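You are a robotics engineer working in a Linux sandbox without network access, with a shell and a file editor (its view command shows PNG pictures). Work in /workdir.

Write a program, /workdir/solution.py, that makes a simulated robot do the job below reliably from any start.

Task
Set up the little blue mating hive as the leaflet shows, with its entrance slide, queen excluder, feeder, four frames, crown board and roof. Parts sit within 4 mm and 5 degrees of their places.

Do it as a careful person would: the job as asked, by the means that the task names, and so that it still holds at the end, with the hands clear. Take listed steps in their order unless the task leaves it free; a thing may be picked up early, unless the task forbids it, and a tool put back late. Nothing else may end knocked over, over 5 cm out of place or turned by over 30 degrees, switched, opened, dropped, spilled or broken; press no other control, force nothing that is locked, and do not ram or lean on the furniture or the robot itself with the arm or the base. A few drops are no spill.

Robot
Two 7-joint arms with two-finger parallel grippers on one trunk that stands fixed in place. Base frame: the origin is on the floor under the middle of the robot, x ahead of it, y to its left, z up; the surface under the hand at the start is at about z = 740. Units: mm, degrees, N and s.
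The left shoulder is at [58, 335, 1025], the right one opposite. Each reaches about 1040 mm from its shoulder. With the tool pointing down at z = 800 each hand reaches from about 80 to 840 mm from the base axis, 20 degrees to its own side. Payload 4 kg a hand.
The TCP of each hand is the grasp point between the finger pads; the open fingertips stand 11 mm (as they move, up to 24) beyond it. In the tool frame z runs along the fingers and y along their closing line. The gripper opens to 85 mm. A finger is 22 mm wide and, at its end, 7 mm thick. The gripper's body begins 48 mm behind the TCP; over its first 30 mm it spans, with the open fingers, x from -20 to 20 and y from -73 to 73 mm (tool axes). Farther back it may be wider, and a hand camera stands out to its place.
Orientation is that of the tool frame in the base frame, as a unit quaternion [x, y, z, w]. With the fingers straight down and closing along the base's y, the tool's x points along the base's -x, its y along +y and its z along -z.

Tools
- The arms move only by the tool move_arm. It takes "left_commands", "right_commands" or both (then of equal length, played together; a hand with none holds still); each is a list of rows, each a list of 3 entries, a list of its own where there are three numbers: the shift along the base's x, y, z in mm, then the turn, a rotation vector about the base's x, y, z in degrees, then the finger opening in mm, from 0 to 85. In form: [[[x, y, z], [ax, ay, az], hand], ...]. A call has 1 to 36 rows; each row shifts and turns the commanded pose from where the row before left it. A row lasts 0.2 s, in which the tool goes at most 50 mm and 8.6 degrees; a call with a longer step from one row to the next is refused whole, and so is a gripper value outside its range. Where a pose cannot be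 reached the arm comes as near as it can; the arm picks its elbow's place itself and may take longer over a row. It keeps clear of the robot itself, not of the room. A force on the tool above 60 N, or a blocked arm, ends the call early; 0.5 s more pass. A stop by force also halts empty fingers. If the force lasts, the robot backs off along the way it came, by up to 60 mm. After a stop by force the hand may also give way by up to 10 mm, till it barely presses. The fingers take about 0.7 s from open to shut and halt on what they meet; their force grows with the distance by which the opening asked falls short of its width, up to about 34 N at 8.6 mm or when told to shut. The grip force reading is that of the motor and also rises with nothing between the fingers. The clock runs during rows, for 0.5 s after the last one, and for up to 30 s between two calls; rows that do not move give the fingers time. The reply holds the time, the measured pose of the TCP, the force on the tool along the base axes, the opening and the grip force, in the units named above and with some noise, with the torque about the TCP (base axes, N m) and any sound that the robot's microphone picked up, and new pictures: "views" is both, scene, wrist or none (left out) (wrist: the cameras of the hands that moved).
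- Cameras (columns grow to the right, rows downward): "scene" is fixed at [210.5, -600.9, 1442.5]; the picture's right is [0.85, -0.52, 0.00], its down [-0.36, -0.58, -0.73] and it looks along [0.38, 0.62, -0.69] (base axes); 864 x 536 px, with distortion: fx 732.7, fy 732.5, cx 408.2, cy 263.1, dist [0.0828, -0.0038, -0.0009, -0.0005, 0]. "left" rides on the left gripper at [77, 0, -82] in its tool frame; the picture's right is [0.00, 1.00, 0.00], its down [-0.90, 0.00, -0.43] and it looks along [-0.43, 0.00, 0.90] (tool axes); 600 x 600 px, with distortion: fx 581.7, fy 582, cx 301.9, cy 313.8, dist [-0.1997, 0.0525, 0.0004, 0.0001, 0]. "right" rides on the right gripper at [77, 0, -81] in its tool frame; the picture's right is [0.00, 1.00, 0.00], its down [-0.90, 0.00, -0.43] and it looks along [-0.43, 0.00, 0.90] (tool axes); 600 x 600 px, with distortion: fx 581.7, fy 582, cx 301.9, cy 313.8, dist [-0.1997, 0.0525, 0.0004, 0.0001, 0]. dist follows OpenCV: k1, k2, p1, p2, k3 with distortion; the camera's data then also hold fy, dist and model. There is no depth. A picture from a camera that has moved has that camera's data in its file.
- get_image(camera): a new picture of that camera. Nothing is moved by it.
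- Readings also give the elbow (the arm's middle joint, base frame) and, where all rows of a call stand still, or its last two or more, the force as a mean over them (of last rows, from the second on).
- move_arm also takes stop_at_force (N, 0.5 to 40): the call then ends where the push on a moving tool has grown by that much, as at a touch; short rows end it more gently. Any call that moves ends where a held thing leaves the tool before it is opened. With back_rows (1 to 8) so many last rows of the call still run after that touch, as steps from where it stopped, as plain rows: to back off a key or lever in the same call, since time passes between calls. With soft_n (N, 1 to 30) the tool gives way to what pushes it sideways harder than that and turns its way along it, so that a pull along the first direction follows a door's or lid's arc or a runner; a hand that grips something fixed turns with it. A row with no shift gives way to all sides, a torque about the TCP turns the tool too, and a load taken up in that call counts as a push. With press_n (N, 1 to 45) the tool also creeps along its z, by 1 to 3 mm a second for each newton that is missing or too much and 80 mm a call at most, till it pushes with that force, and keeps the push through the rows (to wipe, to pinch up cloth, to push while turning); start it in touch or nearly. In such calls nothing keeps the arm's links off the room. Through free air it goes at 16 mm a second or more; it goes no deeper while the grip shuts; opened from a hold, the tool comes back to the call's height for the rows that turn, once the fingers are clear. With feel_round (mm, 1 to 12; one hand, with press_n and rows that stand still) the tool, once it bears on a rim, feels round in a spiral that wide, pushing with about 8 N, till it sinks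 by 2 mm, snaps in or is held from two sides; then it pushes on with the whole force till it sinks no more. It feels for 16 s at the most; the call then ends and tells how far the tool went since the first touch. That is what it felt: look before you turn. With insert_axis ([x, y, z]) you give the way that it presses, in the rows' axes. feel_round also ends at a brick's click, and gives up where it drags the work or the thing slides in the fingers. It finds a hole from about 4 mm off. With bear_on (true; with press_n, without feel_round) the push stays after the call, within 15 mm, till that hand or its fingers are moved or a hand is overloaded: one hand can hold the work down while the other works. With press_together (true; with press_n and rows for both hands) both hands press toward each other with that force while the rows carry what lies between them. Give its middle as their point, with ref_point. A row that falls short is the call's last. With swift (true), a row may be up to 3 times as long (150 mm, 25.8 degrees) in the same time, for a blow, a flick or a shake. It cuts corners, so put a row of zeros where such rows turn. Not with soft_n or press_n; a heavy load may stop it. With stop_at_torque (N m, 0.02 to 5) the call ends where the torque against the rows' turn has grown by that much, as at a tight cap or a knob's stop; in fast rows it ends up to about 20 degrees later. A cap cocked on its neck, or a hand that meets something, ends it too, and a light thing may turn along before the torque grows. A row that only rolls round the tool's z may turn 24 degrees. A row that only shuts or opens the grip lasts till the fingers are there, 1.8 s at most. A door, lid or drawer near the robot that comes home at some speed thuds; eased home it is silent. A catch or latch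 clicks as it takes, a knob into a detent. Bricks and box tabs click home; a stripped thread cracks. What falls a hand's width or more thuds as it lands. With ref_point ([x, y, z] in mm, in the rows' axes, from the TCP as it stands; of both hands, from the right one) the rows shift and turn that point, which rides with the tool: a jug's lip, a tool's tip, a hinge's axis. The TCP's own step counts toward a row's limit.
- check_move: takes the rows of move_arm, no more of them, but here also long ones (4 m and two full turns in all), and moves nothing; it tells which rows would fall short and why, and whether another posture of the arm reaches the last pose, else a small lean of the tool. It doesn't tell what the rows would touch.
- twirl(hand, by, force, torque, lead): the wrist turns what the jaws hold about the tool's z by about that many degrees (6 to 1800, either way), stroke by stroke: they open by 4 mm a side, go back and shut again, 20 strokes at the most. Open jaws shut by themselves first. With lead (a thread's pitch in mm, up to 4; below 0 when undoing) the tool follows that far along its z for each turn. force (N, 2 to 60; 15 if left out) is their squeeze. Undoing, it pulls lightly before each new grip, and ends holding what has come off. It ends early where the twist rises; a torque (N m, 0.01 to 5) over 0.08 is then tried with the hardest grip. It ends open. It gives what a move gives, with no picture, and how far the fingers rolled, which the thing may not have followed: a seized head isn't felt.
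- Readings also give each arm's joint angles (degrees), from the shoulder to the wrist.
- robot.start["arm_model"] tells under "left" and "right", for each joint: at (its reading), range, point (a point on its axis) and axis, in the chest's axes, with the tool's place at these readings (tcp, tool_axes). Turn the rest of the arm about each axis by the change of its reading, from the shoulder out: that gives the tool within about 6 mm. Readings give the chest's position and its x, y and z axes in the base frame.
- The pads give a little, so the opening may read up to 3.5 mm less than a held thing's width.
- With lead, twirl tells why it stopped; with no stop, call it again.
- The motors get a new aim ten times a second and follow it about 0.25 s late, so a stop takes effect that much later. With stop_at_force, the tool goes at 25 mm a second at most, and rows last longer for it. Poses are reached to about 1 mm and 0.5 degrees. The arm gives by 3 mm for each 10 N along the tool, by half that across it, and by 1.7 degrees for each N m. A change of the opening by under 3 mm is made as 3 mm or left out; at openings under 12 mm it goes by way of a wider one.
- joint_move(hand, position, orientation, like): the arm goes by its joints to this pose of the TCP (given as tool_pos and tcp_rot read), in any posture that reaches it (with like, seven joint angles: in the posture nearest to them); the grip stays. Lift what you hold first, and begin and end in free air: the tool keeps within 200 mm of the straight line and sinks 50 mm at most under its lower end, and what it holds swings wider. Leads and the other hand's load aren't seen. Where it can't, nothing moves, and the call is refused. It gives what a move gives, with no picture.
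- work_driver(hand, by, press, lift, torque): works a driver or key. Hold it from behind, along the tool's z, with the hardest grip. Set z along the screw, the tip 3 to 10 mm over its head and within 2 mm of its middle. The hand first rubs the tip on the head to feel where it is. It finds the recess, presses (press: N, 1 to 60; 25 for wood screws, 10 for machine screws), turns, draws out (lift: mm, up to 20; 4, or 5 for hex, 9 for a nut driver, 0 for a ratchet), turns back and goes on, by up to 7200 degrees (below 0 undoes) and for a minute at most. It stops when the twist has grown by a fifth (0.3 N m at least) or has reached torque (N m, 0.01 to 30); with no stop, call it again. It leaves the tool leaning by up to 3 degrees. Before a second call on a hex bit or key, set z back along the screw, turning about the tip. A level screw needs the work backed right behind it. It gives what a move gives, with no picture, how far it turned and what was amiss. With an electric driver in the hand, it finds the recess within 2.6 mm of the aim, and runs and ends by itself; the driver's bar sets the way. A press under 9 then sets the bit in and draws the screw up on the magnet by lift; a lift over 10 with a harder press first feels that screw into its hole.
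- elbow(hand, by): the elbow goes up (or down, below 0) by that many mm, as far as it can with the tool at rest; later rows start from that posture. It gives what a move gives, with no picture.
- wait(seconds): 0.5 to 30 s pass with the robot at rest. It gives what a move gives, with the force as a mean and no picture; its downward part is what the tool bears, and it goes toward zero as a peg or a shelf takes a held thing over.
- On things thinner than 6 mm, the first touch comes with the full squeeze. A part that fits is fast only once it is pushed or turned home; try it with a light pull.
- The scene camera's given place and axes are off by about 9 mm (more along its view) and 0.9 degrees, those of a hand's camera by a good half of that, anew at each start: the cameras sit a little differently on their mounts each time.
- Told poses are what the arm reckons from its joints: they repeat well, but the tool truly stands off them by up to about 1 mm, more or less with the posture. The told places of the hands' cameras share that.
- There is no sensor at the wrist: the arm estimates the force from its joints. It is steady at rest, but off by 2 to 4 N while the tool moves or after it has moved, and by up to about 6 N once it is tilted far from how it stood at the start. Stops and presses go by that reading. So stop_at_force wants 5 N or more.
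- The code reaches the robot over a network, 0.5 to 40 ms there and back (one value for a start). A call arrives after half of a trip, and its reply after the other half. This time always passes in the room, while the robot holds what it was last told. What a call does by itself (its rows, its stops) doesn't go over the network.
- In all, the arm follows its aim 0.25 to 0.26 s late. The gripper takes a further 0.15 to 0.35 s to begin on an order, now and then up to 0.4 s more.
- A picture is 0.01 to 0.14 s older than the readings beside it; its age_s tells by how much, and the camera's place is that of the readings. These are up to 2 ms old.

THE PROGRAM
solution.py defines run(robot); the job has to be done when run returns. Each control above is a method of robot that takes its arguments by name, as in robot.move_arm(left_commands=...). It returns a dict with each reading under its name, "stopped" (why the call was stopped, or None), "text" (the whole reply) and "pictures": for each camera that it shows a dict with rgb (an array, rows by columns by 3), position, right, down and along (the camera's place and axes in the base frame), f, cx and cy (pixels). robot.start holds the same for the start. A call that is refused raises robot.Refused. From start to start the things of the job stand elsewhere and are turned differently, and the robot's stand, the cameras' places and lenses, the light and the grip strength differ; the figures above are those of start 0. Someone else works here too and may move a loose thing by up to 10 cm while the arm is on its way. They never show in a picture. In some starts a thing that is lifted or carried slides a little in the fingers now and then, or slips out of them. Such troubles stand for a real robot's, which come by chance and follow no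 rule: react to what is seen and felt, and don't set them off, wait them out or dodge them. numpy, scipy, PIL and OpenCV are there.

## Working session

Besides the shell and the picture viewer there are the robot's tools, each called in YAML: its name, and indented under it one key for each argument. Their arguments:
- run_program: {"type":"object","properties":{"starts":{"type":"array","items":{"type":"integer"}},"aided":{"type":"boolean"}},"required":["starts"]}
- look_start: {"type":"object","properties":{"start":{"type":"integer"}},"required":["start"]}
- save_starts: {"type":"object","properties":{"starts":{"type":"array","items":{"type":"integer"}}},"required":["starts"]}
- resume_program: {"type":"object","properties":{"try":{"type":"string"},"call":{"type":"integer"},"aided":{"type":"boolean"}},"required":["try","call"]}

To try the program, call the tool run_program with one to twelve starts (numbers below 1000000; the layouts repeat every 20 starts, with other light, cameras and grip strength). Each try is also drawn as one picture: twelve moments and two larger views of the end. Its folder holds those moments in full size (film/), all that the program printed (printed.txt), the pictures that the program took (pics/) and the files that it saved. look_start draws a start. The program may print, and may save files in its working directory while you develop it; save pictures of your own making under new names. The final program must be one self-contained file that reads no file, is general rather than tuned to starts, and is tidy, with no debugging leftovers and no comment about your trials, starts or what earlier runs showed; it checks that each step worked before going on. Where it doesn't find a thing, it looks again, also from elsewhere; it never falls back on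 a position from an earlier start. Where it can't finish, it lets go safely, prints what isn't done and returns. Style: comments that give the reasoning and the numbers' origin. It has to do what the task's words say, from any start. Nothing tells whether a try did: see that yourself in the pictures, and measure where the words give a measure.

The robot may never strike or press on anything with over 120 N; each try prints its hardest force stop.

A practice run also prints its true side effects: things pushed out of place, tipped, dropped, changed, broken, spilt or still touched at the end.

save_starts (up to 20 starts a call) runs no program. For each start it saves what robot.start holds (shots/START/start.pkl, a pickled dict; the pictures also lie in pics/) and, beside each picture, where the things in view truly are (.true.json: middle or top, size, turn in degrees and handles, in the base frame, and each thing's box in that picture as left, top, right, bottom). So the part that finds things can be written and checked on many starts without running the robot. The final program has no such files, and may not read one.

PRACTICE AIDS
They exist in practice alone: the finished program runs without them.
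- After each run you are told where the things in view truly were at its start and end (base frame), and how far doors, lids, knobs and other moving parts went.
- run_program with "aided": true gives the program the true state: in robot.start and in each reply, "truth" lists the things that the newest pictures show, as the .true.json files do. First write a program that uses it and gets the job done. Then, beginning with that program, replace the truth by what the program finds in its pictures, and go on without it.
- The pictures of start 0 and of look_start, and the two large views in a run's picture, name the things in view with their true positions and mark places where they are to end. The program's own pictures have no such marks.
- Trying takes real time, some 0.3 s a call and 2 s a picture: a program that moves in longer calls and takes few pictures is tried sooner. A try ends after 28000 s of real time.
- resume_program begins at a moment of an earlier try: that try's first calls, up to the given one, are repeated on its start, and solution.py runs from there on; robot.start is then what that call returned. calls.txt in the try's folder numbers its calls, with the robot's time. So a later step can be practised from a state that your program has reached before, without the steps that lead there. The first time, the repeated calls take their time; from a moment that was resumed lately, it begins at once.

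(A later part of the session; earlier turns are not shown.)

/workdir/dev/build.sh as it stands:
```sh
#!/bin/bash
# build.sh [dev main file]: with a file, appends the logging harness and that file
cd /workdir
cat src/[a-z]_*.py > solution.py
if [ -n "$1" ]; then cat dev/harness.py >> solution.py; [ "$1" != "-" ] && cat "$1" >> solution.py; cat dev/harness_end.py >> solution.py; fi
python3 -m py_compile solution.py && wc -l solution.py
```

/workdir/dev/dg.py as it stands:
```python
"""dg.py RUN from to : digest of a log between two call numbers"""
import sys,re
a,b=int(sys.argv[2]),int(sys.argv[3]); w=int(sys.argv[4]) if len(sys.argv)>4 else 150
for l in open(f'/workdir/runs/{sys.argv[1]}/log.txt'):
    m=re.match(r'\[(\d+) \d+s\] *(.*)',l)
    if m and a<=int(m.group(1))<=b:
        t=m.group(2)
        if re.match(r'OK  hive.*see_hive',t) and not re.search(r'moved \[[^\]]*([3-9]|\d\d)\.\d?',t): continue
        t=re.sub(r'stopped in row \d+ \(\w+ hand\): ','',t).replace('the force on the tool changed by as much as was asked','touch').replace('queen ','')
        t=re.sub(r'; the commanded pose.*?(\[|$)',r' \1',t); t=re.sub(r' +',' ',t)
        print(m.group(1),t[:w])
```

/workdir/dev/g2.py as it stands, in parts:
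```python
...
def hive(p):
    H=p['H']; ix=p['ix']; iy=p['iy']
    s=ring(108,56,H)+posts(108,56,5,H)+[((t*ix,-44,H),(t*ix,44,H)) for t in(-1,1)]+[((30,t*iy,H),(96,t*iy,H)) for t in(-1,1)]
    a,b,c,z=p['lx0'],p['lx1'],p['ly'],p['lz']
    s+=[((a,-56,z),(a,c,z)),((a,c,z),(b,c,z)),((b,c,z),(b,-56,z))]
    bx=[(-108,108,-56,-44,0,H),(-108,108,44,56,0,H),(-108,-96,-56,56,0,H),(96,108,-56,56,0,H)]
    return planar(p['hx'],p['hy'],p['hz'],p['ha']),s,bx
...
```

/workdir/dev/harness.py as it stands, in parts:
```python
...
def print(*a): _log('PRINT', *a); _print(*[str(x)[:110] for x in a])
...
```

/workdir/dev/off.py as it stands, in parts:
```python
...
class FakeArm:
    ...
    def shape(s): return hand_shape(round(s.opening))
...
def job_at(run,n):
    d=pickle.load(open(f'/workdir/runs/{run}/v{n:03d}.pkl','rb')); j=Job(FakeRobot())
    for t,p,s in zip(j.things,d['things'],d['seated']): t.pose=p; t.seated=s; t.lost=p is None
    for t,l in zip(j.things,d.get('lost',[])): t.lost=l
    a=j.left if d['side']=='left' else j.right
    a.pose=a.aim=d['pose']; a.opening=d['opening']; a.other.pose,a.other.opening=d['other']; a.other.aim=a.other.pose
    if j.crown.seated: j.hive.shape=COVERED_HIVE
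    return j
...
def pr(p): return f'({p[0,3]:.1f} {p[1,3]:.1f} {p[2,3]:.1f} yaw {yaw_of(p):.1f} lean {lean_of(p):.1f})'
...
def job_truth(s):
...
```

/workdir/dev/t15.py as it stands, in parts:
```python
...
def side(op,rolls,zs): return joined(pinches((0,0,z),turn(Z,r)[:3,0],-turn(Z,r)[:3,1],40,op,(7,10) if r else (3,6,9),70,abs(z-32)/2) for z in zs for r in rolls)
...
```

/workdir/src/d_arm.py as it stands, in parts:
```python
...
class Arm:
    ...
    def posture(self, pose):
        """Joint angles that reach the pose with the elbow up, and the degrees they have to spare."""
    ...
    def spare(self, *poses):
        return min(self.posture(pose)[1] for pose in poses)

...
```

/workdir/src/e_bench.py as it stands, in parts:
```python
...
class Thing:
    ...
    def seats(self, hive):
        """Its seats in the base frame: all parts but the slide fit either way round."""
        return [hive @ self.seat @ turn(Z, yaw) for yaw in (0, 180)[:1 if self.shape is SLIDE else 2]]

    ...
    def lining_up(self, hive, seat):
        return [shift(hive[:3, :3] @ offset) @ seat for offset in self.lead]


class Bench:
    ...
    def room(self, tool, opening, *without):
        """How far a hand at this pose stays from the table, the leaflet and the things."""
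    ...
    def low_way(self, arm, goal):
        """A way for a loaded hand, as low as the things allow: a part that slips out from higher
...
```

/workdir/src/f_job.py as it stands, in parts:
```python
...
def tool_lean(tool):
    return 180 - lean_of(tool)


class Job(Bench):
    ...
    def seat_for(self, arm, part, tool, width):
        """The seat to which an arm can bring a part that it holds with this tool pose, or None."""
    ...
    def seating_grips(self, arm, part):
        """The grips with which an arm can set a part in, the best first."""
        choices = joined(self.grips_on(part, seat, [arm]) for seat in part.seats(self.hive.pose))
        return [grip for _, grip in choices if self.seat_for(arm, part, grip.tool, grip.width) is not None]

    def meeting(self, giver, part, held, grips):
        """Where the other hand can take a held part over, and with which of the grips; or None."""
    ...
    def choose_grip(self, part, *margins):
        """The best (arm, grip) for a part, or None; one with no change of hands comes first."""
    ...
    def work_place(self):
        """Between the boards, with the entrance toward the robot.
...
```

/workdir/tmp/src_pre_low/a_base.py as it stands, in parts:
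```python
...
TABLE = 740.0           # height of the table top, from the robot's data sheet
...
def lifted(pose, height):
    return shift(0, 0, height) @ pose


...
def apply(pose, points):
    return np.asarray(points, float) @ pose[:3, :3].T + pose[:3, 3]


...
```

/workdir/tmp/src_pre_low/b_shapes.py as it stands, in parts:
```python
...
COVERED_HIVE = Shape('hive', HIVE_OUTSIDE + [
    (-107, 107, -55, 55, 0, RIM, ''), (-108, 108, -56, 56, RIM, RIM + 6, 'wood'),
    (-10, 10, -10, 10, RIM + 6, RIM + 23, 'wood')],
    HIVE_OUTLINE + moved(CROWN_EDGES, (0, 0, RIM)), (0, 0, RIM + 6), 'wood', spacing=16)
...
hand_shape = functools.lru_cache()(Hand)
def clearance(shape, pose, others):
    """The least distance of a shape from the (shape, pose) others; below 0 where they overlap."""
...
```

```bash
cd /workdir/dev && cat > t71.py <<'EOF'
from off import *
for s in map(int,sys.argv[1:]):
  j=job_truth(s); j.hive.pose=j.work_place(); print('start',s)
  for part in j.parts:
    c=j.choose_grip(part,4,1.5)
    if c:
        a,g=c; a.load=part; part.grip=g; part.in_hand=inv(g.tool); a.opening=g.width; a.pose=lifted(part.pose@g.tool,30); part.pose=a.pose@part.in_hand
        def show(a,goal):
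            t=time.time(); w=j.low_way(a,goal)
            print(f'  {part.name:15} {a.side[0]} low {[int(apply(p@part.in_hand,part.shape.corners)[:,2].min()-TABLE) for p in w]} spare {a.spare(*w):.0f} {time.time()-t:.1f}s')
        if j.seat_for(a,part,g.tool,g.width) is None:
            pose,g2=j.meeting(a,part,g,j.seating_grips(a.other,part)); show(a,pose@g.tool)
            a.load=None; a=a.other; g=g2; a.load=part; part.grip=g; part.in_hand=inv(g.tool); a.opening=g.width; part.pose=pose; a.pose=pose@g.tool
        seat=j.seat_for(a,part,g.tool,g.width); show(a,part.lining_up(j.hive.pose,seat)[0]@g.tool); a.load=None
    part.pose=part.seats(j.hive.pose)[0]; part.seated=True
    if part is j.crown: j.hive.shape=COVERED_HIVE
EOF
python3 t71.py 2 10 15 19
```

```text
start 2
  entrance slide  r low [126, 126, 126, 126, 126, 126, 126, 126, 126, 125, 126, 126, 126, 126, 126, 126, 126, 126, 126, 126, 125, 108, 88, 88, 88, 88, 88, 88, 88, 88, 88, 88, 88, 73, 73, 73, 73, 73] spare 22 0.2s
  entrance slide  l low [73, 71, 70, 69, 68, 68, 67, 67, 67, 67, 67, 68, 87, 88, 88, 66, 64, 61, 59, 58, 57, 55, 55, 54, 54, 53, 54, 54, 54, 55, 56, 56, 57, 57, 56, 56, 56, 56, 56, 56, 56, 57, 58, 59, 60, 62] spare 25 0.1s
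  queen excluder  r low [48, 126, 126, 126, 126, 126, 125, 126, 125, 125, 126, 126] spare 43 0.1s
  feeder          r low [38, 108, 126, 126, 125, 126, 126, 126] spare 29 0.0s
  frame           r low [48, 126, 126, 126, 126, 125, 126, 126, 126] spare 36 0.0s
  frame           r low [48, 48, 56, 126, 126, 126, 126, 126, 126, 126] spare 39 0.0s
  frame           r low [48, 48, 56, 66, 126, 125, 126, 126, 125, 126] spare 41 0.0s
  frame           r low [48, 48, 54, 63, 72, 80, 126, 126, 126, 126, 126] spare 43 0.0s
  crown board     l low [68, 126, 126, 125, 126, 126, 126, 126, 126, 136] spare 32 0.0s
  roof            l low [128, 148, 148, 148, 148, 148, 148, 147, 148, 149] spare 40 0.1s
start 10
  entrance slide  r low [68, 68, 68, 68, 107, 108, 126, 126, 126, 126, 126, 89] spare 40 0.1s
  entrance slide  l low [89, 153, 167, 161, 152, 142, 129, 126, 126, 108, 88, 66, 66, 66, 66, 67, 68, 69, 126, 126, 125, 126, 126, 126, 126, 125, 126, 126, 126, 108, 108, 108, 108, 107, 108, 58, 59, 60, 61, 62] spare 28 0.2s
  queen excluder  r low [108, 126, 125, 126, 125, 126, 126, 126, 126, 125, 126, 126] spare 11 0.0s
  feeder          r low [38, 45, 53, 88, 88, 126, 126, 126, 126, 126, 125, 126] spare 17 0.0s
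  frame           r low [48, 126, 126, 126, 126, 126, 126, 126, 126, 126] spare 29 0.0s
  frame           r low [48, 48, 56, 126, 126, 126, 126, 126, 126, 126] spare 15 0.0s
  frame           r low [48, 48, 54, 63, 71, 126, 126, 126, 125, 125, 126] spare 22 0.0s
  frame           r low [48, 47, 54, 63, 71, 80, 126, 126, 126, 126, 126] spare 28 0.0s
  crown board     l low [68, 87, 88, 87, 88, 88, 88, 87, 108, 126, 126, 126, 126, 126, 126, 126, 126, 126, 126, 126, 126, 126, 125, 126, 126, 126, 130, 136] spare 25 0.2s
  roof            l low [88, 148, 148, 148, 148, 148, 148, 148, 148, 149] spare 19 0.1s
start 15
  entrance slide  r low [67, 68, 67, 68, 68, 68, 68, 68, 68, 68] spare 15 0.0s
  entrance slide  l low [55, 67, 68, 68, 68, 67, 68, 68, 46, 46, 45, 45, 68, 87, 108, 107, 108, 125, 126, 126, 126, 126, 126, 126, 126, 125, 126, 126, 126, 126, 126, 126, 126, 125, 125, 56, 57, 59, 60, 62] spare 18 0.2s
  queen excluder  r low [108, 126, 126, 126, 126, 126, 126, 126, 126, 126, 126] spare 46 0.1s
  feeder          r low [38, 44, 51, 58, 126, 126, 126, 126, 126, 126, 126, 126, 126, 126] spare 28 0.1s
  frame           r low [68, 126, 126, 125, 126, 126, 126, 126, 126] spare 30 0.0s
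  frame           r low [48, 48, 126, 126, 126, 126, 126, 126, 126] spare 37 0.0s
  frame           r low [48, 48, 56, 66, 126, 126, 126, 126, 126, 126] spare 40 0.0s
  frame           r low [48, 48, 56, 66, 76, 126, 126, 126, 126, 126] spare 40 0.0s
  crown board     l low [68, 88, 88, 126, 126, 126, 126, 126, 125, 126, 126, 136] spare 26 0.1s
  roof            l low [38, 47, 56, 148, 148, 148, 147, 148, 148, 148, 148, 148] spare 35 0.1s
start 19
  entrance slide  r low [48, 48, 48, 48, 47, 48, 48, 46, 47, 48, 49, 51, 52, 53, 55, 57, 58, 60, 62, 65, 66, 66, 66, 67, 67, 67, 67, 68, 68, 69, 69, 70, 71, 73, 74, 76, 78] spare 30 0.1s
  entrance slide  l low [78, 78, 79, 77, 75, 73, 88, 88, 88, 126, 126, 126, 126, 125, 126, 126, 126, 126, 126, 126, 126, 126, 126, 126, 126, 126, 126, 126, 126, 126, 126, 126, 126, 125, 126, 126, 126, 126, 126, 126, 126, 60, 61, 62] spare 18 0.2s
  queen excluder  r low [108, 125, 126, 126, 126, 126, 126, 126, 126, 126, 126, 126, 126] spare 18 0.1s
  feeder          r low [38, 47, 125, 126, 126, 126, 126, 126, 126, 126] spare 25 0.0s
  frame           r low [48, 48, 54, 126, 126, 126, 126, 126, 126, 125, 126] spare 18 0.0s
  frame           r low [48, 48, 54, 62, 126, 126, 125, 126, 126, 126, 126] spare 8 0.0s
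  frame           r low [48, 48, 52, 60, 68, 76, 126, 126, 126, 126, 126, 126] spare 20 0.0s
  frame           r low [48, 48, 52, 60, 68, 76, 84, 126, 126, 126, 126, 126] spare 29 0.0s
  crown board     l low [88, 125, 126, 126, 126, 126, 126, 126, 126, 136] spare 36 0.0s
  roof            l low [38, 148, 148, 148, 148, 148, 147, 148, 148, 148, 149] spare 38 0.1s
```

```bash
cd /workdir && dev/build.sh -
```

```text
2135 solution.py
```

run_program:
  starts: [72,73,74,75,76,77,78,79,80,82,84,90]

```text
start 72: the program ran to its end; ended at 1195 s after 609 calls; force stops 0; side effects: none; picture: runs/030_start72/film.png
truly, at the start (base frame, mm): mating hive middle [654.0, 94.0, 801.0], turned 74.0 degrees; entrance slide middle [430.0, -302.0, 752.0], turned 47.0 degrees; queen excluder middle [595.0, -310.0, 796.0], turned -94.0 degrees; fondant feeder middle [484.0, -73.0, 796.0], turned 122.0 degrees; foundation frame middle [609.0, -99.0, 792.0], turned -94.0 degrees; foundation frame middle [605.0, -149.0, 792.0], turned -94.0 degrees; foundation frame middle [602.0, -199.0, 792.0], turned -94.0 degrees; foundation frame middle [599.0, -249.0, 792.0], turned -94.0 degrees; crown board middle [455.0, 380.0, 759.0], turned -91.0 degrees; hive roof middle [612.0, 376.0, 781.0], turned -91.0 degrees; mating hive fittings board middle [537.0, -200.0, 758.0], turned -94.0 degrees; mating hive parts board middle [540.0, 378.0, 744.0], turned -91.0 degrees
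truly, at the end (base frame, mm): mating hive middle [593.0, 99.0, 801.0], turned -90.0 degrees; entrance slide middle [535.0, 145.0, 787.0], turned -90.0 degrees; hive roof middle [604.0, 99.0, 871.0], turned -90.0 degrees; mating hive parts board middle [540.0, 378.0, 744.0], turned -91.0 degrees; mating hive fittings board middle [537.0, -200.0, 758.0], turned -94.0 degrees
Trying again: the right arm was stopped: stopped in row 27 (right hand): the held thing left the tool; the com
Trying again: the left arm was stopped: stopped in row 36 (left hand): the held thing left the tool; the comma
Trying again: the left arm was stopped: stopped in row 14 (left hand): the held thing left the tool; the comma
Trying again: the right arm was stopped: stopped in row 20 (right hand): the held thing left the tool; the com
The hive is set up.

start 73: the program ran to its end; ended at 762 s after 428 calls; force stops 0; side effects: none; picture: runs/030_start73/film.png
truly, at the start (base frame, mm): mating hive middle [543.0, 48.0, 801.0], turned -171.0 degrees; entrance slide middle [496.0, -300.0, 752.0], turned -48.0 degrees; queen excluder middle [588.0, -329.0, 796.0], turned -94.0 degrees; fondant feeder middle [500.0, -126.0, 796.0], turned -165.0 degrees; foundation frame middle [603.0, -118.0, 792.0], turned -94.0 degrees; foundation frame middle [599.0, -168.0, 792.0], turned -94.0 degrees; foundation frame middle [596.0, -218.0, 792.0], turned -94.0 degrees; foundation frame middle [592.0, -268.0, 792.0], turned -94.0 degrees; crown board middle [463.0, 366.0, 759.0], turned -88.0 degrees; hive roof middle [682.0, 334.0, 779.0], turned -86.0 degrees; mating hive fittings board middle [530.0, -218.0, 758.0], turned -94.0 degrees; mating hive parts board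 middle [548.0, 370.0, 744.0], turned -88.0 degrees
truly, at the end (base frame, mm): mating hive middle [569.0, 114.0, 801.0], turned -84.0 degrees; entrance slide middle [506.0, 153.0, 787.0], turned -84.0 degrees; hive roof middle [579.0, 114.0, 871.0], turned -84.0 degrees; mating hive parts board middle [548.0, 370.0, 744.0], turned -88.0 degrees; mating hive fittings board middle [530.0, -218.0, 758.0], turned -94.0 degrees
The frame did not go home: stopped in row 5 (left hand): the force on the tool changed by as much as was asked
Trying again: the roof is not where it was
The hive is set up.

start 74: the program ran to its end; ended at 957 s after 496 calls; force stops 0; side effects: none; picture: runs/030_start74/film.png
truly, at the start (base frame, mm): mating hive middle [659.0, 20.0, 801.0], turned -3.0 degrees; entrance slide middle [547.0, -323.0, 752.0], turned 49.0 degrees; queen excluder middle [648.0, -420.0, 796.0], turned -92.0 degrees; fondant feeder middle [512.0, -198.0, 796.0], turned 24.0 degrees; foundation frame middle [655.0, -209.0, 792.0], turned -92.0 degrees; foundation frame middle [653.0, -259.0, 792.0], turned -92.0 degrees; foundation frame middle [652.0, -309.0, 792.0], turned -92.0 degrees; foundation frame middle [650.0, -359.0, 792.0], turned -92.0 degrees; crown board middle [511.0, 299.0, 759.0], turned -97.0 degrees; hive roof middle [667.0, 278.0, 781.0], turned -97.0 degrees; mating hive fittings board middle [587.0, -312.0, 758.0], turned -92.0 degrees; mating hive parts board middle [595.0, 288.0, 744.0], turned -97.0 degrees
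truly, at the end (base frame, mm): mating hive middle [616.0, -1.0, 801.0], turned -90.0 degrees; hive roof middle [627.0, -3.0, 871.0], turned -90.0 degrees; mating hive fittings board middle [587.0, -312.0, 758.0], turned -92.0 degrees; mating hive parts board middle [595.0, 288.0, 744.0], turned -97.0 degrees
Trying again: the left arm was stopped: stopped in row 9 (left hand): the held thing left the tool; the comman
Trying again: the right arm was stopped: stopped in row 16 (right hand): the held thing left the tool; the com
Trying again: the right arm was stopped: stopped in row 14 (right hand): the held thing left the tool; the com
The hive is set up.

start 75: the program ran to its end; ended at 586 s after 367 calls; force stops 0; side effects: none; picture: runs/030_start75/film.png
truly, at the start (base frame, mm): mating hive middle [531.0, 90.0, 801.0], turned -103.0 degrees; entrance slide middle [354.0, -214.0, 752.0], turned -123.0 degrees; queen excluder middle [515.0, -328.0, 796.0], turned -89.0 degrees; fondant feeder middle [349.0, -109.0, 796.0], turned -157.0 degrees; foundation frame middle [511.0, -117.0, 792.0], turned -89.0 degrees; foundation frame middle [512.0, -167.0, 792.0], turned -89.0 degrees; foundation frame middle [513.0, -217.0, 792.0], turned -89.0 degrees; foundation frame middle [514.0, -267.0, 792.0], turned -89.0 degrees; crown board middle [367.0, 392.0, 759.0], turned -90.0 degrees; hive roof middle [524.0, 391.0, 781.0], turned -90.0 degrees; mating hive fittings board middle [448.0, -223.0, 758.0], turned -89.0 degrees; mating hive parts board middle [452.0, 391.0, 744.0], turned -90.0 degrees
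truly, at the end (base frame, mm): mating hive middle [478.0, 45.0, 801.0], turned -90.0 degrees; entrance slide middle [420.0, 91.0, 787.0], turned -90.0 degrees; hive roof middle [490.0, 44.0, 871.0], turned -90.0 degrees; mating hive parts board middle [452.0, 391.0, 744.0], turned -90.0 degrees; mating hive fittings board middle [448.0, -223.0, 758.0], turned -89.0 degrees
The hive is set up.

start 76: the program ran to its end; ended at 621 s after 362 calls; force stops 0; side effects: none; picture: runs/030_start76/film.png
truly, at the start (base frame, mm): mating hive middle [424.0, 38.0, 801.0], turned 53.0 degrees; entrance slide middle [415.0, -384.0, 750.0], turned 169.0 degrees; queen excluder middle [510.0, -371.0, 796.0], turned -90.0 degrees; fondant feeder middle [386.0, -211.0, 796.0], turned -19.0 degrees; foundation frame middle [510.0, -160.0, 792.0], turned -90.0 degrees; foundation frame middle [510.0, -210.0, 792.0], turned -90.0 degrees; foundation frame middle [510.0, -260.0, 792.0], turned -90.0 degrees; foundation frame middle [510.0, -310.0, 792.0], turned -90.0 degrees; crown board middle [346.0, 311.0, 759.0], turned 73.0 degrees; hive roof middle [517.0, 325.0, 781.0], turned -90.0 degrees; mating hive fittings board middle [445.0, -265.0, 758.0], turned -90.0 degrees; mating hive leaflet middle [761.0, 83.0, 873.0], turned -91.0 degrees; mating hive parts board middle [445.0, 325.0, 744.0], turned -90.0 degrees
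truly, at the end (base frame, mm): mating hive middle [473.0, 10.0, 801.0], turned -90.0 degrees; hive roof middle [483.0, 9.0, 871.0], turned -90.0 degrees; mating hive fittings board middle [445.0, -265.0, 758.0], turned -90.0 degrees
The hive is set up.

start 77: the program ran to its end; ended at 558 s after 342 calls; force stops 0; side effects: none; picture: runs/030_start77/film.png
truly, at the start (base frame, mm): mating hive middle [439.0, 86.0, 801.0], turned -95.0 degrees; entrance slide middle [350.0, -275.0, 769.0], turned -45.0 degrees; queen excluder middle [480.0, -324.0, 796.0], turned -89.0 degrees; fondant feeder middle [352.0, -101.0, 796.0], turned -63.0 degrees; foundation frame middle [477.0, -113.0, 792.0], turned -89.0 degrees; foundation frame middle [478.0, -163.0, 792.0], turned -89.0 degrees; foundation frame middle [478.0, -213.0, 792.0], turned -89.0 degrees; foundation frame middle [479.0, -263.0, 792.0], turned -89.0 degrees; crown board middle [364.0, 387.0, 759.0], turned -89.0 degrees; hive roof middle [521.0, 391.0, 781.0], turned -89.0 degrees; mating hive fittings board middle [413.0, -219.0, 758.0], turned -89.0 degrees; mating hive parts board middle [449.0, 389.0, 744.0], turned -89.0 degrees
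truly, at the end (base frame, mm): mating hive middle [440.0, 87.0, 801.0], turned -95.0 degrees; entrance slide middle [387.0, 138.0, 787.0], turned -95.0 degrees; hive roof middle [450.0, 85.0, 871.0], turned -96.0 degrees; mating hive parts board middle [449.0, 389.0, 744.0], turned -89.0 degrees; mating hive fittings board middle [413.0, -219.0, 758.0], turned -89.0 degrees
The hive is set up.

start 78: the program ran to its end; ended at 616 s after 372 calls; force stops 0; side effects: none; picture: runs/030_start78/film.png
truly, at the start (base frame, mm): mating hive middle [461.0, -39.0, 801.0], turned -15.0 degrees; entrance slide middle [451.0, -443.0, 749.0], turned 149.0 degrees; queen excluder middle [551.0, -413.0, 796.0], turned -95.0 degrees; fondant feeder middle [473.0, -208.0, 796.0], turned 170.0 degrees; foundation frame middle [569.0, -203.0, 792.0], turned -95.0 degrees; foundation frame middle [564.0, -252.0, 792.0], turned -95.0 degrees; foundation frame middle [560.0, -302.0, 792.0], turned -95.0 degrees; foundation frame middle [556.0, -352.0, 792.0], turned -95.0 degrees; crown board middle [418.0, 281.0, 759.0], turned -95.0 degrees; hive roof middle [575.0, 268.0, 781.0], turned -95.0 degrees; mating hive leaflet middle [820.0, 76.0, 873.0], turned -98.0 degrees; mating hive parts board middle [503.0, 274.0, 744.0], turned -95.0 degrees; mating hive fittings board middle [495.0, -302.0, 758.0], turned -95.0 degrees
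truly, at the end (base frame, mm): mating hive middle [522.0, 0.0, 801.0], turned -89.0 degrees; hive roof middle [532.0, -2.0, 871.0], turned -89.0 degrees; mating hive fittings board middle [495.0, -301.0, 758.0], turned -95.0 degrees; mating hive parts board middle [503.0, 274.0, 744.0], turned -95.0 degrees
The hive is set up.

start 79: the program ran to its end; ended at 621 s after 365 calls; force stops 0; side effects: none; picture: runs/030_start79/film.png
truly, at the start (base frame, mm): mating hive middle [603.0, 106.0, 801.0], turned 151.0 degrees; entrance slide middle [513.0, -218.0, 752.0], turned 23.0 degrees; queen excluder middle [675.0, -323.0, 796.0], turned -89.0 degrees; fondant feeder middle [521.0, -95.0, 796.0], turned 40.0 degrees; foundation frame middle [670.0, -112.0, 792.0], turned -89.0 degrees; foundation frame middle [671.0, -162.0, 792.0], turned -89.0 degrees; foundation frame middle [672.0, -212.0, 792.0], turned -89.0 degrees; foundation frame middle [674.0, -262.0, 792.0], turned -89.0 degrees; crown board middle [515.0, 382.0, 759.0], turned -90.0 degrees; hive roof middle [659.0, 397.0, 781.0], turned -89.0 degrees; mating hive fittings board middle [607.0, -219.0, 758.0], turned -89.0 degrees; mating hive parts board middle [587.0, 396.0, 744.0], turned -89.0 degrees
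truly, at the end (base frame, mm): mating hive middle [574.0, 110.0, 801.0], turned -90.0 degrees; entrance slide middle [516.0, 156.0, 787.0], turned -90.0 degrees; hive roof middle [585.0, 109.0, 871.0], turned -90.0 degrees; mating hive parts board middle [587.0, 396.0, 744.0], turned -89.0 degrees; mating hive fittings board middle [607.0, -219.0, 758.0], turned -89.0 degrees
The hive is set up.

start 80: the program ran to its end; ended at 1027 s after 555 calls; force stops 0; side effects: none; picture: runs/030_start80/film.png
truly, at the start (base frame, mm): mating hive middle [614.0, 82.0, 801.0], turned 98.0 degrees; entrance slide middle [524.0, -292.0, 752.0], turned -16.0 degrees; queen excluder middle [625.0, -321.0, 796.0], turned -88.0 degrees; fondant feeder middle [468.0, -94.0, 796.0], turned -174.0 degrees; foundation frame middle [616.0, -110.0, 792.0], turned -88.0 degrees; foundation frame middle [618.0, -160.0, 792.0], turned -88.0 degrees; foundation frame middle [620.0, -209.0, 792.0], turned -88.0 degrees; foundation frame middle [622.0, -259.0, 792.0], turned -88.0 degrees; crown board middle [449.0, 395.0, 759.0], turned -93.0 degrees; hive roof middle [606.0, 386.0, 781.0], turned -93.0 degrees; mating hive fittings board middle [556.0, -217.0, 758.0], turned -88.0 degrees; mating hive parts board middle [534.0, 390.0, 744.0], turned -93.0 degrees
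truly, at the end (base frame, mm): mating hive middle [575.0, 67.0, 801.0], turned -91.0 degrees; entrance slide middle [518.0, 114.0, 787.0], turned -91.0 degrees; hive roof middle [586.0, 67.0, 871.0], turned -90.0 degrees; mating hive parts board middle [534.0, 390.0, 744.0], turned -93.0 degrees; mating hive fittings board middle [556.0, -217.0, 758.0], turned -88.0 degrees
Trying again: the right arm was stopped: stopped in row 5 (right hand): the held thing left the tool; the comm
Trying again: the right arm cannot reach the seat of the frame
Trying again: the frame cannot be passed to the other hand
Trying again: the frame cannot be passed to the other hand
The frame did not go home: None
Trying again: lifting the frame failed: stopped in row 4 (right hand): the held thing left the tool; the comma
The hive is set up.

start 82: the program ran to its end; ended at 769 s after 438 calls; force stops 0; side effects: none; picture: runs/030_start82/film.png
truly, at the start (base frame, mm): mating hive middle [596.0, -29.0, 801.0], turned -95.0 degrees; entrance slide middle [402.0, -334.0, 761.0], turned -56.0 degrees; queen excluder middle [551.0, -422.0, 796.0], turned -91.0 degrees; fondant feeder middle [418.0, -254.0, 796.0], turned -91.0 degrees; foundation frame middle [554.0, -211.0, 792.0], turned -91.0 degrees; foundation frame middle [553.0, -261.0, 792.0], turned -91.0 degrees; foundation frame middle [553.0, -311.0, 792.0], turned -91.0 degrees; foundation frame middle [552.0, -361.0, 792.0], turned -91.0 degrees; crown board middle [396.0, 243.0, 759.0], turned -88.0 degrees; hive roof middle [553.0, 247.0, 781.0], turned -88.0 degrees; mating hive fittings board middle [488.0, -315.0, 758.0], turned -91.0 degrees; mating hive leaflet middle [814.0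, -43.0, 873.0], turned -84.0 degrees; mating hive parts board middle [481.0, 245.0, 744.0], turned -88.0 degrees
truly, at the end (base frame, mm): mating hive middle [517.0, -25.0, 801.0], turned -90.0 degrees; entrance slide middle [459.0, 20.0, 787.0], turned -90.0 degrees; hive roof middle [527.0, -27.0, 871.0], turned -90.0 degrees; mating hive fittings board middle [488.0, -314.0, 758.0], turned -91.0 degrees; mating hive parts board middle [481.0, 245.0, 744.0], turned -88.0 degrees
Trying again: the queen excluder has slipped out
The frame did not go home: stopped in row 5 (right hand): the force on the tool changed by as much as was aske
Trying again: the frame has slipped out
The hive is set up.

start 84: the program ran to its end; ended at 612 s after 369 calls; force stops 0; side effects: none; picture: runs/030_start84/film.png
truly, at the start (base frame, mm): mating hive middle [617.0, -17.0, 801.0], turned 172.0 degrees; entrance slide middle [494.0, -433.0, 752.0], turned -92.0 degrees; queen excluder middle [611.0, -402.0, 796.0], turned -88.0 degrees; fondant feeder middle [493.0, -227.0, 796.0], turned 177.0 degrees; foundation frame middle [603.0, -191.0, 792.0], turned -88.0 degrees; foundation frame middle [605.0, -241.0, 792.0], turned -88.0 degrees; foundation frame middle [607.0, -291.0, 792.0], turned -88.0 degrees; foundation frame middle [609.0, -341.0, 792.0], turned -88.0 degrees; crown board middle [460.0, 275.0, 759.0], turned -90.0 degrees; hive roof middle [617.0, 275.0, 781.0], turned -90.0 degrees; mating hive fittings board middle [542.0, -299.0, 758.0], turned -88.0 degrees; mating hive parts board middle [545.0, 275.0, 744.0], turned -90.0 degrees
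truly, at the end (base frame, mm): mating hive middle [573.0, -3.0, 801.0], turned -90.0 degrees; entrance slide middle [515.0, 42.0, 787.0], turned -90.0 degrees; hive roof middle [584.0, -4.0, 871.0], turned -89.0 degrees; mating hive fittings board middle [542.0, -299.0, 758.0], turned -88.0 degrees; mating hive parts board middle [545.0, 275.0, 744.0], turned -90.0 degrees
The hive is set up.

start 90: the program ran to its end; ended at 759 s after 371 calls; force stops 0; side effects: none; picture: runs/030_start90/film.png
truly, at the start (base frame, mm): mating hive middle [592.0, -39.0, 801.0], turned -96.0 degrees; entrance slide middle [624.0, -463.0, 749.0], turned -166.0 degrees; queen excluder middle [723.0, -421.0, 796.0], turned -88.0 degrees; fondant feeder middle [565.0, -256.0, 796.0], turned -51.0 degrees; foundation frame middle [715.0, -210.0, 792.0], turned -88.0 degrees; foundation frame middle [717.0, -260.0, 792.0], turned -88.0 degrees; foundation frame middle [719.0, -310.0, 792.0], turned -88.0 degrees; foundation frame middle [721.0, -360.0, 792.0], turned -88.0 degrees; crown board middle [562.0, 248.0, 759.0], turned -84.0 degrees; hive roof middle [718.0, 264.0, 781.0], turned -84.0 degrees; mating hive parts board middle [647.0, 257.0, 744.0], turned -84.0 degrees; mating hive fittings board middle [654.0, -318.0, 758.0], turned -88.0 degrees
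truly, at the end (base frame, mm): mating hive middle [664.0, -22.0, 801.0], turned -90.0 degrees; entrance slide middle [606.0, 23.0, 787.0], turned -90.0 degrees; queen excluder middle [675.0, -62.0, 800.0], turned -90.0 degrees; fondant feeder middle [675.0, -94.0, 800.0], turned -90.0 degrees; foundation frame middle [592.0, -227.0, 792.0], turned 120.0 degrees; foundation frame middle [717.0, -260.0, 792.0], turned -88.0 degrees; foundation frame middle [719.0, -310.0, 792.0], turned -88.0 degrees; foundation frame middle [721.0, -360.0, 792.0], turned -88.0 degrees; crown board middle [562.0, 248.0, 759.0], turned -84.0 degrees; hive roof middle [718.0, 264.0, 781.0], turned -84.0 degrees; mating hive fittings board middle [654.0, -318.0, 758.0], turned -88.0 degrees; mating hive parts board middle [647.0, 257.0, 744.0], turned -84.0 degrees
Trying again: the right arm cannot reach the seat of the frame
Trying again: the frame cannot be passed to the other hand
Trying again: the frame cannot be passed to the other hand
Trying again: the right arm cannot reach the seat of the frame
Trying again: the frame cannot be passed to the other hand
Trying again: the frame cannot be passed to the other hand
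Trying again: the right arm cannot reach the seat of the frame
Trying again: the frame cannot be passed to the other hand
Trying again: the frame cannot be passed to the other hand
Trying again: the right arm cannot reach the seat of the frame
Trying again: the frame cannot be passed to the other hand
Trying again: the frame cannot be passed to the other hand
Stopped: the frame could not be put in its place. Not in place: frame, frame, frame, frame, crown board, roof
```

```bash
cd /workdir && python3 dev/ev.py 030 | cut -c1-170 | grep -v "cannot be passed"; python3 dev/dg.py 030_start90 195 290 190 | grep -vE "^[0-9]+ no .*spot$" | head -70
```

```text
== 030_start72
  SLIP [75 198s] ST entrance slide dt 13 moved [ 35. 321.  86.] 0 ['go', 'travel', '_move'] stopped in row 27 (ri
  SLIP [129 326s] S entrance slide dt 18 moved [ 31. -25.  -0.] 0 ['go', 'travel', '_move'] stopped in row 36 (le
  slid [322 662s]     frame  [-1.1  0.6 -6.1] [1.4 0.3 0.5]
  SLIP [360 711s] S frame dt 5 moved [ -3. 184. 119.] 0 ['go', 'travel', '_move'] stopped in row 14 (le
  SLIP [405 835s] S frame dt 13 moved [30. 18. 80.] 0 ['go', 'travel', '_move'] stopped in row 20 (ri
  slid [438 945s]     frame  [ 0.  -1.   0.8] [-0.3  8.  -0.6]
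   [607 1182s] PRINT The hive is set up.
== 030_start73
  slid [178 381s]     feeder  [ 0.1 -0.4 -7.5] [-0.7 -0.6  0.5]
  slid [214 440s]     frame  [-0.1  1.2 -4.8] [ 0.8 -0.   0.1]
   [228 456s] PRINT The frame did not go home: stopped in row 5 (left hand): the force on the tool changed by as 
   [385 672s] PRINT Trying again: the roof is not where it was
   [426 748s] PRINT The hive is set up.
== 030_start74
  SLIP [93 240s] ST entrance slide dt 19 moved [ -4. 320.  -2.] 0 ['go', 'travel', '_move'] stopped in row 9 (lef
  SLIP [344 624s] S frame dt 4 moved [-14. 217. 118.] 0 ['go', 'travel', '_move'] stopped in row 16 (ri
  SLIP [370 710s] S frame dt 6 moved [ -51. -169.   46.] 0 ['go', 'travel', '_move'] stopped in row 14 (ri
   [494 944s] PRINT The hive is set up.
== 030_start75
  slid [351 558s]     roof  [ 3.5 -0.4  1.4] [-0.8 -0.4 -0.4]
   [365 573s] PRINT The hive is set up.
== 030_start76
   [360 607s] PRINT The hive is set up.
== 030_start77
   [340 543s] PRINT The hive is set up.
== 030_start78
  slid [76 205s]      entrance slide  [-0.7  0.8 -2. ] [3.6 0.  0.3]
  slid [190 381s]     frame  [-0.5 -0.9 -5.3] [ 0.9 -0.3 -0.6]
   [370 603s] PRINT The hive is set up.
== 030_start79
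   [363 607s] PRINT The hive is set up.
== 030_start80
  SLIP [121 325s] S entrance slide dt 4 moved [  0.  -0. 100.] 0 ['go', 'travel', '_move'] stopped in row 5 (rig
  slid [280 594s]     frame  [ -1.2  -4.3 -11.2] [-3.   0.2 -0.9]
   [280 594s] PRINT Trying again: the right arm cannot reach the seat of the frame
   [340 709s] PRINT The frame did not go home: None
  SLIP [373 748s] S frame dt 1 moved [ 0. -0. 30.] 0 ['fetch', 'take', '_move'] stopped in row 4 (ri
  slid [472 904s]     frame  [-0.3  1.  -5. ] [-0.7  0.2 -0.2]
   [553 1014s] PRINT The hive is set up.
== 030_start82
  slid [77 205s]      entrance slide  [-0.7  2.1  4.3] [ 2.8 -1.  -0.3]
  slid [96 246s]      entrance slide  [ 0.5 -3.8 -3. ] [-5.8  0.8  0.3]
  SLIP [130 284s] P queen excluder dt 1 moved [-1.  0. 30.] 0 ['fetch', 'take', '_move']
  slid [194 400s]     feeder  [  0.1  -1.3 -10.7] [-0.2 -0.2  0.9]
  slid [261 512s]     frame  [ 7.9  1.3 -5.9] [-0.5 -5.8 -0.4]
  slid [266 525s]     frame  [ 9.   1.8 -0.2] [ 1.1 -5.5  0.7]
   [307 580s] PRINT The frame did not go home: stopped in row 5 (right hand): the force on the tool changed by as
  slid [311 584s]     frame  [ 0.2 -0.6 -7.6] [-0.5  0.1  0.1]
  SLIP [357 637s] S frame dt 17 moved [-25. 319.  40.] 0 ['set_in', 'feel_to', '_move'] stopped in row 1
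  SLIP [357 637s] P frame dt 17 moved [-25. 319.  40.] 0 ['set_in', 'feel_to', '_move'] stopped in row 1
  slid [417 736s]     roof  [ 2.1  0.8 -4.1] [-0.1 -0.2  0.1]
   [436 755s] PRINT The hive is set up.
== 030_start84
   [367 599s] PRINT The hive is set up.
== 030_start90
   [193 385s] PRINT Trying again: the right arm cannot reach the seat of the frame
   [240 476s] PRINT Trying again: the right arm cannot reach the seat of the frame
   [289 580s] PRINT Trying again: the right arm cannot reach the seat of the frame
   [336 677s] PRINT Trying again: the right arm cannot reach the seat of the frame
   [369 750s] PRINT Stopped: the frame could not be put in its place. Not in place: frame, frame, frame, frame, c
195 meeting None 0.0cpu
195 PRINT Trying again: the frame cannot be passed to the other hand
199 STOP right touch [ 0.8 1.1 -1.9] ['put_down', 'feel_to', '_move']
199 let_go frame over seat -12.8 F [ 0.8 1.1 -1.9]
208 OK frame (716.3 -260.8 746.9 y-87.4 l0.6) 0.97/0.98 moved [1.6 0.7 0. ] [ 0.1 -0.9 0.1] v44 take_stock
208 find frame
214 OK frame (591.5 -226.9 747.1 y-59.6 l0.3) 0.97/0.97 moved [-1.5 -2. -1. ] [-0.4 -0.3 0.8] v47 find
220 OK frame (592.2 -226.8 746.9 y-59.8 l0.4) 0.98/0.95 moved [ 0.2 0.7 -0.2] [ 0. -0.2 -0.1] v50 confirm
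220 check_seat frame SEATED=False [(array([280.1, -81.5, -14.1]), array([ 0. , -0.5, 30.3]))] 0.9cpu
226 choose_grip frame right grip[7] w16 at [ 0. 4. 100.1] z[0.0, -0.34, -0.94] lean 20 0.1cpu
228 OK frame (591.0 -227.5 747.0 y-59.6 l0.4) 0.92/0.84 moved [ 0.1 -1.4 0. ] [-0. 0.1 0.2] v54 last_look
236 shut_on frame opening 16.1 F[ 1.8 0.9 -4.1] 0.0cpu
240 OK frame (675.3 52.8 866.9 y89.2 l0.4) 0.95/0.95 moved [-1.2 -0.2 1.2] [-0.2 -0.2 -0.6] v56 inhand
240 PRINT Trying again: the right arm cannot reach the seat of the frame
241 meeting None 0.0cpu
241 PRINT Trying again: the frame cannot be passed to the other hand
242 meeting None 0.0cpu
242 PRINT Trying again: the frame cannot be passed to the other hand
247 STOP right touch [1.2 2.7 0.2] ['put_down', 'feel_to', '_move']
247 let_go frame over seat -13.6 F [1.2 2.7 0.2]
257 OK frame (716.4 -260.6 746.9 y-87.4 l0.6) 0.98/0.97 moved [-0.2 0.1 0. ] [ 0.1 0.1 -0. ] v59 take_stock
257 find frame
263 OK frame (590.4 -226.2 747.1 y119.9 l0.3) 0.98/0.96 moved [ 0.5 1. -0.3] [0.3 0.6 0.7] v62 find
269 OK frame (590.3 -225.4 747.1 y119.9 l0.0) 0.98/0.93 moved [ 0.8 -0.3 -0.1] [-0.2 -0.2 -0. ] v65 confirm
269 check_seat frame SEATED=False [(array([-278.8, 84. , -13.9]), array([-0. , 0. , 29.9]))] 0.8cpu
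275 choose_grip frame right grip[22] w16 at [ 0. -4. 100.1] z[0.0, 0.34, -0.94] lean 20 0.1cpu
277 OK frame (589.9 -225.8 747.1 y119.8 l0.0) 0.95/0.87 moved [-0.2 0.5 0.1] [ 0. -0. -0.1] v69 last_look
285 shut_on frame opening 16.1 F[ 1.8 2.5 -1.6] 0.0cpu
289 OK frame (674.1 52.4 866.9 y-90.3 l0.3) 0.94/0.95 moved [1.8 0.2 0.6] [ 0.1 -0.1 -0.4] v71 inhand
289 PRINT Trying again: the right arm cannot reach the seat of the frame
290 meeting None 0.0cpu
290 PRINT Trying again: the frame cannot be passed to the other hand
```

```bash
cd /workdir/dev && cat > t72.py <<'EOF'
from off import *
run,n=sys.argv[1],int(sys.argv[2]); j=job_at(run,n); a=j.right if len(sys.argv)<4 else j.left
part=[p for p in j.parts if not p.seated][0]; print(part.name,pr(part.pose),pr(j.hive.pose), [pr(p.pose) for p in j.parts if p.seated])
part.in_hand=inv(a.pose)@part.pose; a.load=part; tool=inv(part.in_hand); print('tool',tool[:3,3],tool[:3,2],tool[:3,0])
for seat in part.seats(j.hive.pose):
    print('spare',[round(a.spare(p@tool),1) for p in (seat,*part.lining_up(j.hive.pose,seat))], a.posture(seat@tool)[0], 'lean',tool_lean(seat@tool))
    print('  room',[round(j.room(lifted(seat@tool,up),21,part),1) for up in range(0,16)])
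    print('  ',[(t.name,round(clearance(hand_shape(21),lifted(seat@tool,8),[(t.shape,t.pose)]),1)) for t in j.things if t is not part][:7])
EOF
python3 t72.py 030_start90 56; python3 t72.py 030_start90 71;  grep -n "cannot reach" -B6 ../runs/030_start80/log.txt | cut -c1-200
```

```text
frame (675.1 54.0 865.7 yaw 89.8 lean 0.2) (674.1 -22.7 740.0 yaw -90.1 lean 0.0) ['(617.5 21.6 752.5 yaw -90.4 lean 2.3)', '(673.4 -63.2 751.8 yaw -89.5 lean 0.2)', '(673.1 -94.6 752.0 yaw 89.6 lean 0.8)']
tool [ -0.    4.  100.1] [-0.  -0.3 -0.9] [ 0.   0.9 -0.3]
spare [np.float64(-18.0), np.float64(-18.0)] [ 27.9  81.2   0.    0.  -10.3 116.3 -31.1] lean 20.0
  room [np.float64(-3.0), np.float64(-3.0), np.float64(-3.0), np.float64(-3.0), np.float64(-3.0), np.float64(-3.0), np.float64(-3.0), np.float64(-3.0), np.float64(-2.3), np.float64(-1.3), np.float64(-0.3), np.float64(0.7), np.float64(1.7), np.float64(2.5), np.float64(2.5), np.float64(2.5)]
   [('hive', np.float64(-2.3)), ('fittings board', inf), ('parts board', inf), ('entrance slide', np.float64(52.1)), ('queen excluder', np.float64(73.9)), ('feeder', inf), ('frame', inf)]
spare [np.float64(39.7), np.float64(29.4)] [ 37.3  54.4   0.   57.7  15.1  52.7 135.1] lean 20.0
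  room [np.float64(-3.0), np.float64(-3.0), np.float64(-3.0), np.float64(-3.0), np.float64(-3.0), np.float64(-3.0), np.float64(-3.0), np.float64(-3.0), np.float64(-2.3), np.float64(-1.3), np.float64(-0.3), np.float64(0.7), np.float64(1.7), np.float64(2.5), np.float64(2.5), np.float64(2.5)]
   [('hive', np.float64(-2.3)), ('fittings board', inf), ('parts board', inf), ('entrance slide', np.float64(55.9)), ('queen excluder', np.float64(74.4)), ('feeder', inf), ('frame', inf)]
frame (673.9 54.2 866.3 yaw -90.0 lean 0.3) (674.3 -22.6 740.0 yaw -90.0 lean 0.0) ['(617.6 21.7 752.5 yaw -90.4 lean 2.3)', '(673.7 -63.0 751.8 yaw -89.4 lean 0.2)', '(673.5 -94.5 752.0 yaw 89.7 lean 0.8)']
tool [  0.   -4.  100.1] [-0.   0.3 -0.9] [-0.  -0.9 -0.3]
spare [np.float64(39.7), np.float64(29.4)] [ 37.2  54.4   0.   57.7  15.1  52.7 135.2] lean 19.99999999999997
  room [np.float64(-3.0), np.float64(-3.0), np.float64(-3.0), np.float64(-3.0), np.float64(-3.0), np.float64(-3.0), np.float64(-3.0), np.float64(-3.0), np.float64(-2.3), np.float64(-1.3), np.float64(-0.3), np.float64(0.7), np.float64(1.7), np.float64(2.5), np.float64(2.5), np.float64(2.5)]
   [('hive', np.float64(-2.3)), ('fittings board', inf), ('parts board', inf), ('entrance slide', np.float64(55.9)), ('queen excluder', np.float64(74.4)), ('feeder', inf), ('frame', inf)]
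spare [np.float64(-18.0), np.float64(-18.0)] [ 27.9  81.2   0.    0.  -10.3 116.3 -31.1] lean 19.99999999999997
  room [np.float64(-3.0), np.float64(-3.0), np.float64(-3.0), np.float64(-3.0), np.float64(-3.0), np.float64(-3.0), np.float64(-3.0), np.float64(-3.0), np.float64(-2.3), np.float64(-1.3), np.float64(-0.3), np.float64(0.7), np.float64(1.7), np.float64(2.5), np.float64(2.5), np.float64(2.5)]
   [('hive', np.float64(-2.3)), ('fittings board', inf), ('parts board', inf), ('entrance slide', np.float64(52.1)), ('queen excluder', np.float64(73.9)), ('feeder', inf), ('frame', inf)]
92-[264 561s] check_seat feeder SEATED=True [(array([-4.4,  0.1,  0.6]), array([-0.3,  3.9,  0.1]))] 2.0cpu
93-[264 561s] choose_grip frame right grip[11] w16 at [  0.    2.  100.6] z[0.0, -0.17, -0.98] lean 10 0.1cpu
94-[266 567s]     OK  frame (615.1 -109.6 747.5 y-87.4 l0.3) 0.91/0.91 moved [ 0.9 -0.5  0. ] [ 0.  -0.  -0.1] v65 last_look
95-[274 576s] shut_on frame opening 16.0 F[-0.6  1.6  2.5] 0.0cpu
96-[280 594s]     OK  hive (585.2 66.5 740.5 y-91.2 l0.0) 0.90/0.57 moved [ 0.5 -0.6  0.5] [-0.   0.  -0.1] v67 see_hive
97-[280 594s]     OK  frame (592.9 140.8 854.4 y88.1 l3.4) 0.95/0.91 moved [ -1.2  -4.3 -11.2] [-3.   0.2 -0.9] v67 inhand
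98:[280 594s] PRINT Trying again: the right arm cannot reach the seat of the frame
```

```bash
cd /workdir/dev && sed -i 's/^part.in_hand=inv/if len(sys.argv)>4: part.pose=part.pose@nudge(np.array(sys.argv[4:10],float))\npart.in_hand=inv/; s/a=j.right if len(sys.argv)<4 else j.left/a=j.left if sys.argv[3:4]==["l"] else j.right/; s/round(j.room(lifted(seat@tool,up),21,part),1)/float(round(j.room(lifted(seat@tool,up),21,part),1))/' t72.py && python3 t72.py 030_start80 66 r -1.2 -4.3 -11.2 -3 0.2 -0.9; sed -n '98,125p' ../runs/030_start80/log.txt | cut -c1-190
```

```text
frame (588.6 142.0 865.5 yaw 89.0 lean 0.4) (585.8 67.0 740.0 yaw -91.1 lean 0.0) ['(530.0 113.7 752.4 yaw -91.9 lean 2.3)', '(585.0 25.6 751.9 yaw -91.2 lean 1.0)', '(584.2 -8.6 752.6 yaw 89.0 lean 3.9)']
tool [  0.8   0.5 112. ] [ 0.  -0.1 -1. ] [-0.   1.  -0.1]
spare [np.float64(-18.0), np.float64(-18.0)] [ 39.9  78.1   0.    0.   -4.5 107.3 -41.3] lean 7.005226448110761
  room [3.1, 3.2, 3.2, 3.2, 3.2, 3.4, 3.9, 4.5, 5.3, 6.1, 7.0, 7.9, 8.8, 9.7, 10.7, 11.6]
   [('hive', np.float64(5.3)), ('fittings board', inf), ('parts board', inf), ('entrance slide', np.float64(58.0)), ('queen excluder', np.float64(82.7)), ('feeder', inf), ('frame', inf)]
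spare [np.float64(19.3), np.float64(-1.9)] [ 44.   61.3   0.   37.3   4.9  76.3 134.8] lean 7.005226448110761
  room [1.4, 1.4, 1.6, 1.7, 1.8, 2.2, 2.9, 3.8, 4.7, 5.6, 6.6, 7.5, 8.5, 9.5, 10.5, 11.4]
   [('hive', np.float64(4.7)), ('fittings board', inf), ('parts board', inf), ('entrance slide', np.float64(60.2)), ('queen excluder', np.float64(83.2)), ('feeder', inf), ('frame', inf)]
[280 594s] PRINT Trying again: the right arm cannot reach the seat of the frame
[281 599s] meeting None 0.0cpu
[281 599s] PRINT Trying again: the frame cannot be passed to the other hand
[282 601s] meeting None 0.0cpu
[282 601s] PRINT Trying again: the frame cannot be passed to the other hand
[286 611s] STOP right stopped in row 4 (right hand): the force on the tool changed by as much as was asked; the commanded pose now lies on the row's line, as far along as t [-2.8  0.2  4.2] 
[286 611s] let_go frame over seat -11.7 F [-2.8  0.2  4.2]
[295 626s]     OK  frame (618.7 -160.2 747.0 y-87.4 l0.6) 0.98/0.97 moved [ 1.7  0.8 -0.2] [ 0.3 -0.7 -0.1] v70 take_stock
[295 626s] find frame
[301 640s]     OK  frame (495.2 -128.5 746.4 y-60.7 l0.5) 0.98/0.99 moved [ 1.6  1.9 -2.7] [ 3.5 -0.7  1.3] v73 find
[307 658s] swing_to right True 0.0cpu
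[309 658s]     OK  frame (495.3 -128.7 746.9 y-60.7 l0.6) 0.98/0.98 moved [0.3 0.  0.5] [-0.  -0.1  0. ] v76 confirm
[309 658s] check_seat frame SEATED=False [(array([273.1, -85.8, -14.1]), array([ 0.1, -0.6, 30.6]))] 0.9cpu
[315 670s] choose_grip frame left grip[14] w16 at [  0.    0.  100.8] z[0.0, 0.0, -1.0] lean 1 0.1cpu
[318 678s]     OK  frame (495.3 -128.5 746.9 y-61.5 l0.6) 0.93/0.98 moved [-0.1  0.  -0. ] [-0.  -0.  -0.9] v80 last_look
[326 685s] shut_on frame opening 16.0 F[-0.1 -0.9  2.3] 0.0cpu
[331 698s]     OK  hive (585.7 66.4 740.0 y-90.6 l0.1) 0.92/0.54 moved [0.2 0.5 0. ] [-0.1 -0.1  0.6] v82 see_hive
[331 698s]     OK  frame (586.5 144.3 865.8 y-90.3 l1.0) 0.94/0.99 moved [-2.1 -0.6  0.3] [-0.1  0.9  0.9] v82 inhand
[340 709s] PRINT The frame did not go home: None
[344 713s]     OK  hive (585.6 66.3 740.1 y-90.6 l0.1) 0.93/0.65 moved [ 0.1 -0.1  0.1] [-0.1 -0.1 -0. ] v84 see_hive
[344 713s]     OK  frame (586.6 141.9 866.2 y-90.7 l0.5) 0.94/0.99 moved [ 0.5 -0.3  0.3] [ 0.  -0.2  0. ] v84 inhand
[362 732s]     OK  hive (585.9 66.9 740.1 y-90.6 l0.1) 0.95/0.49 moved [-0.6  0.3  0.1] [-0.1 -0.1  0. ] v86 see_hive
[362 732s]     OK  frame (586.0 143.2 762.0 y-90.8 l0.7) 0.96/0.98 moved [-0.8 -0.4  1. ] [ 0.   0.7 -0.1] v86 check_seat
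[362 732s] check_seat frame SEATED=True [(array([-0.2, -0.7,  1. ]), array([ 0. ,  0.7, -0.2]))] 0.1cpu
[362 732s] choose_grip frame right grip[11] w16 at [  0.    2.  100.6] z[0.0, -0.17, -0.98] lean 10 0.0cpu
[364 738s]     OK  frame (616.9 -160.3 747.0 y-87.1 l0.6) 0.89/0.98 moved [-0.  -1.7  0. ] [0.  0.  0.3] v87 last_look
[372 747s] shut_on frame opening 16.0 F[0.5 0.9 3.3] 0.0cpu
[373 748s] STOP right stopped in row 4 (right hand): the held thing left the tool; the commanded pose is now the measured one [0.6 1.8 1.8] ['fetch', 'take', '_move']
```

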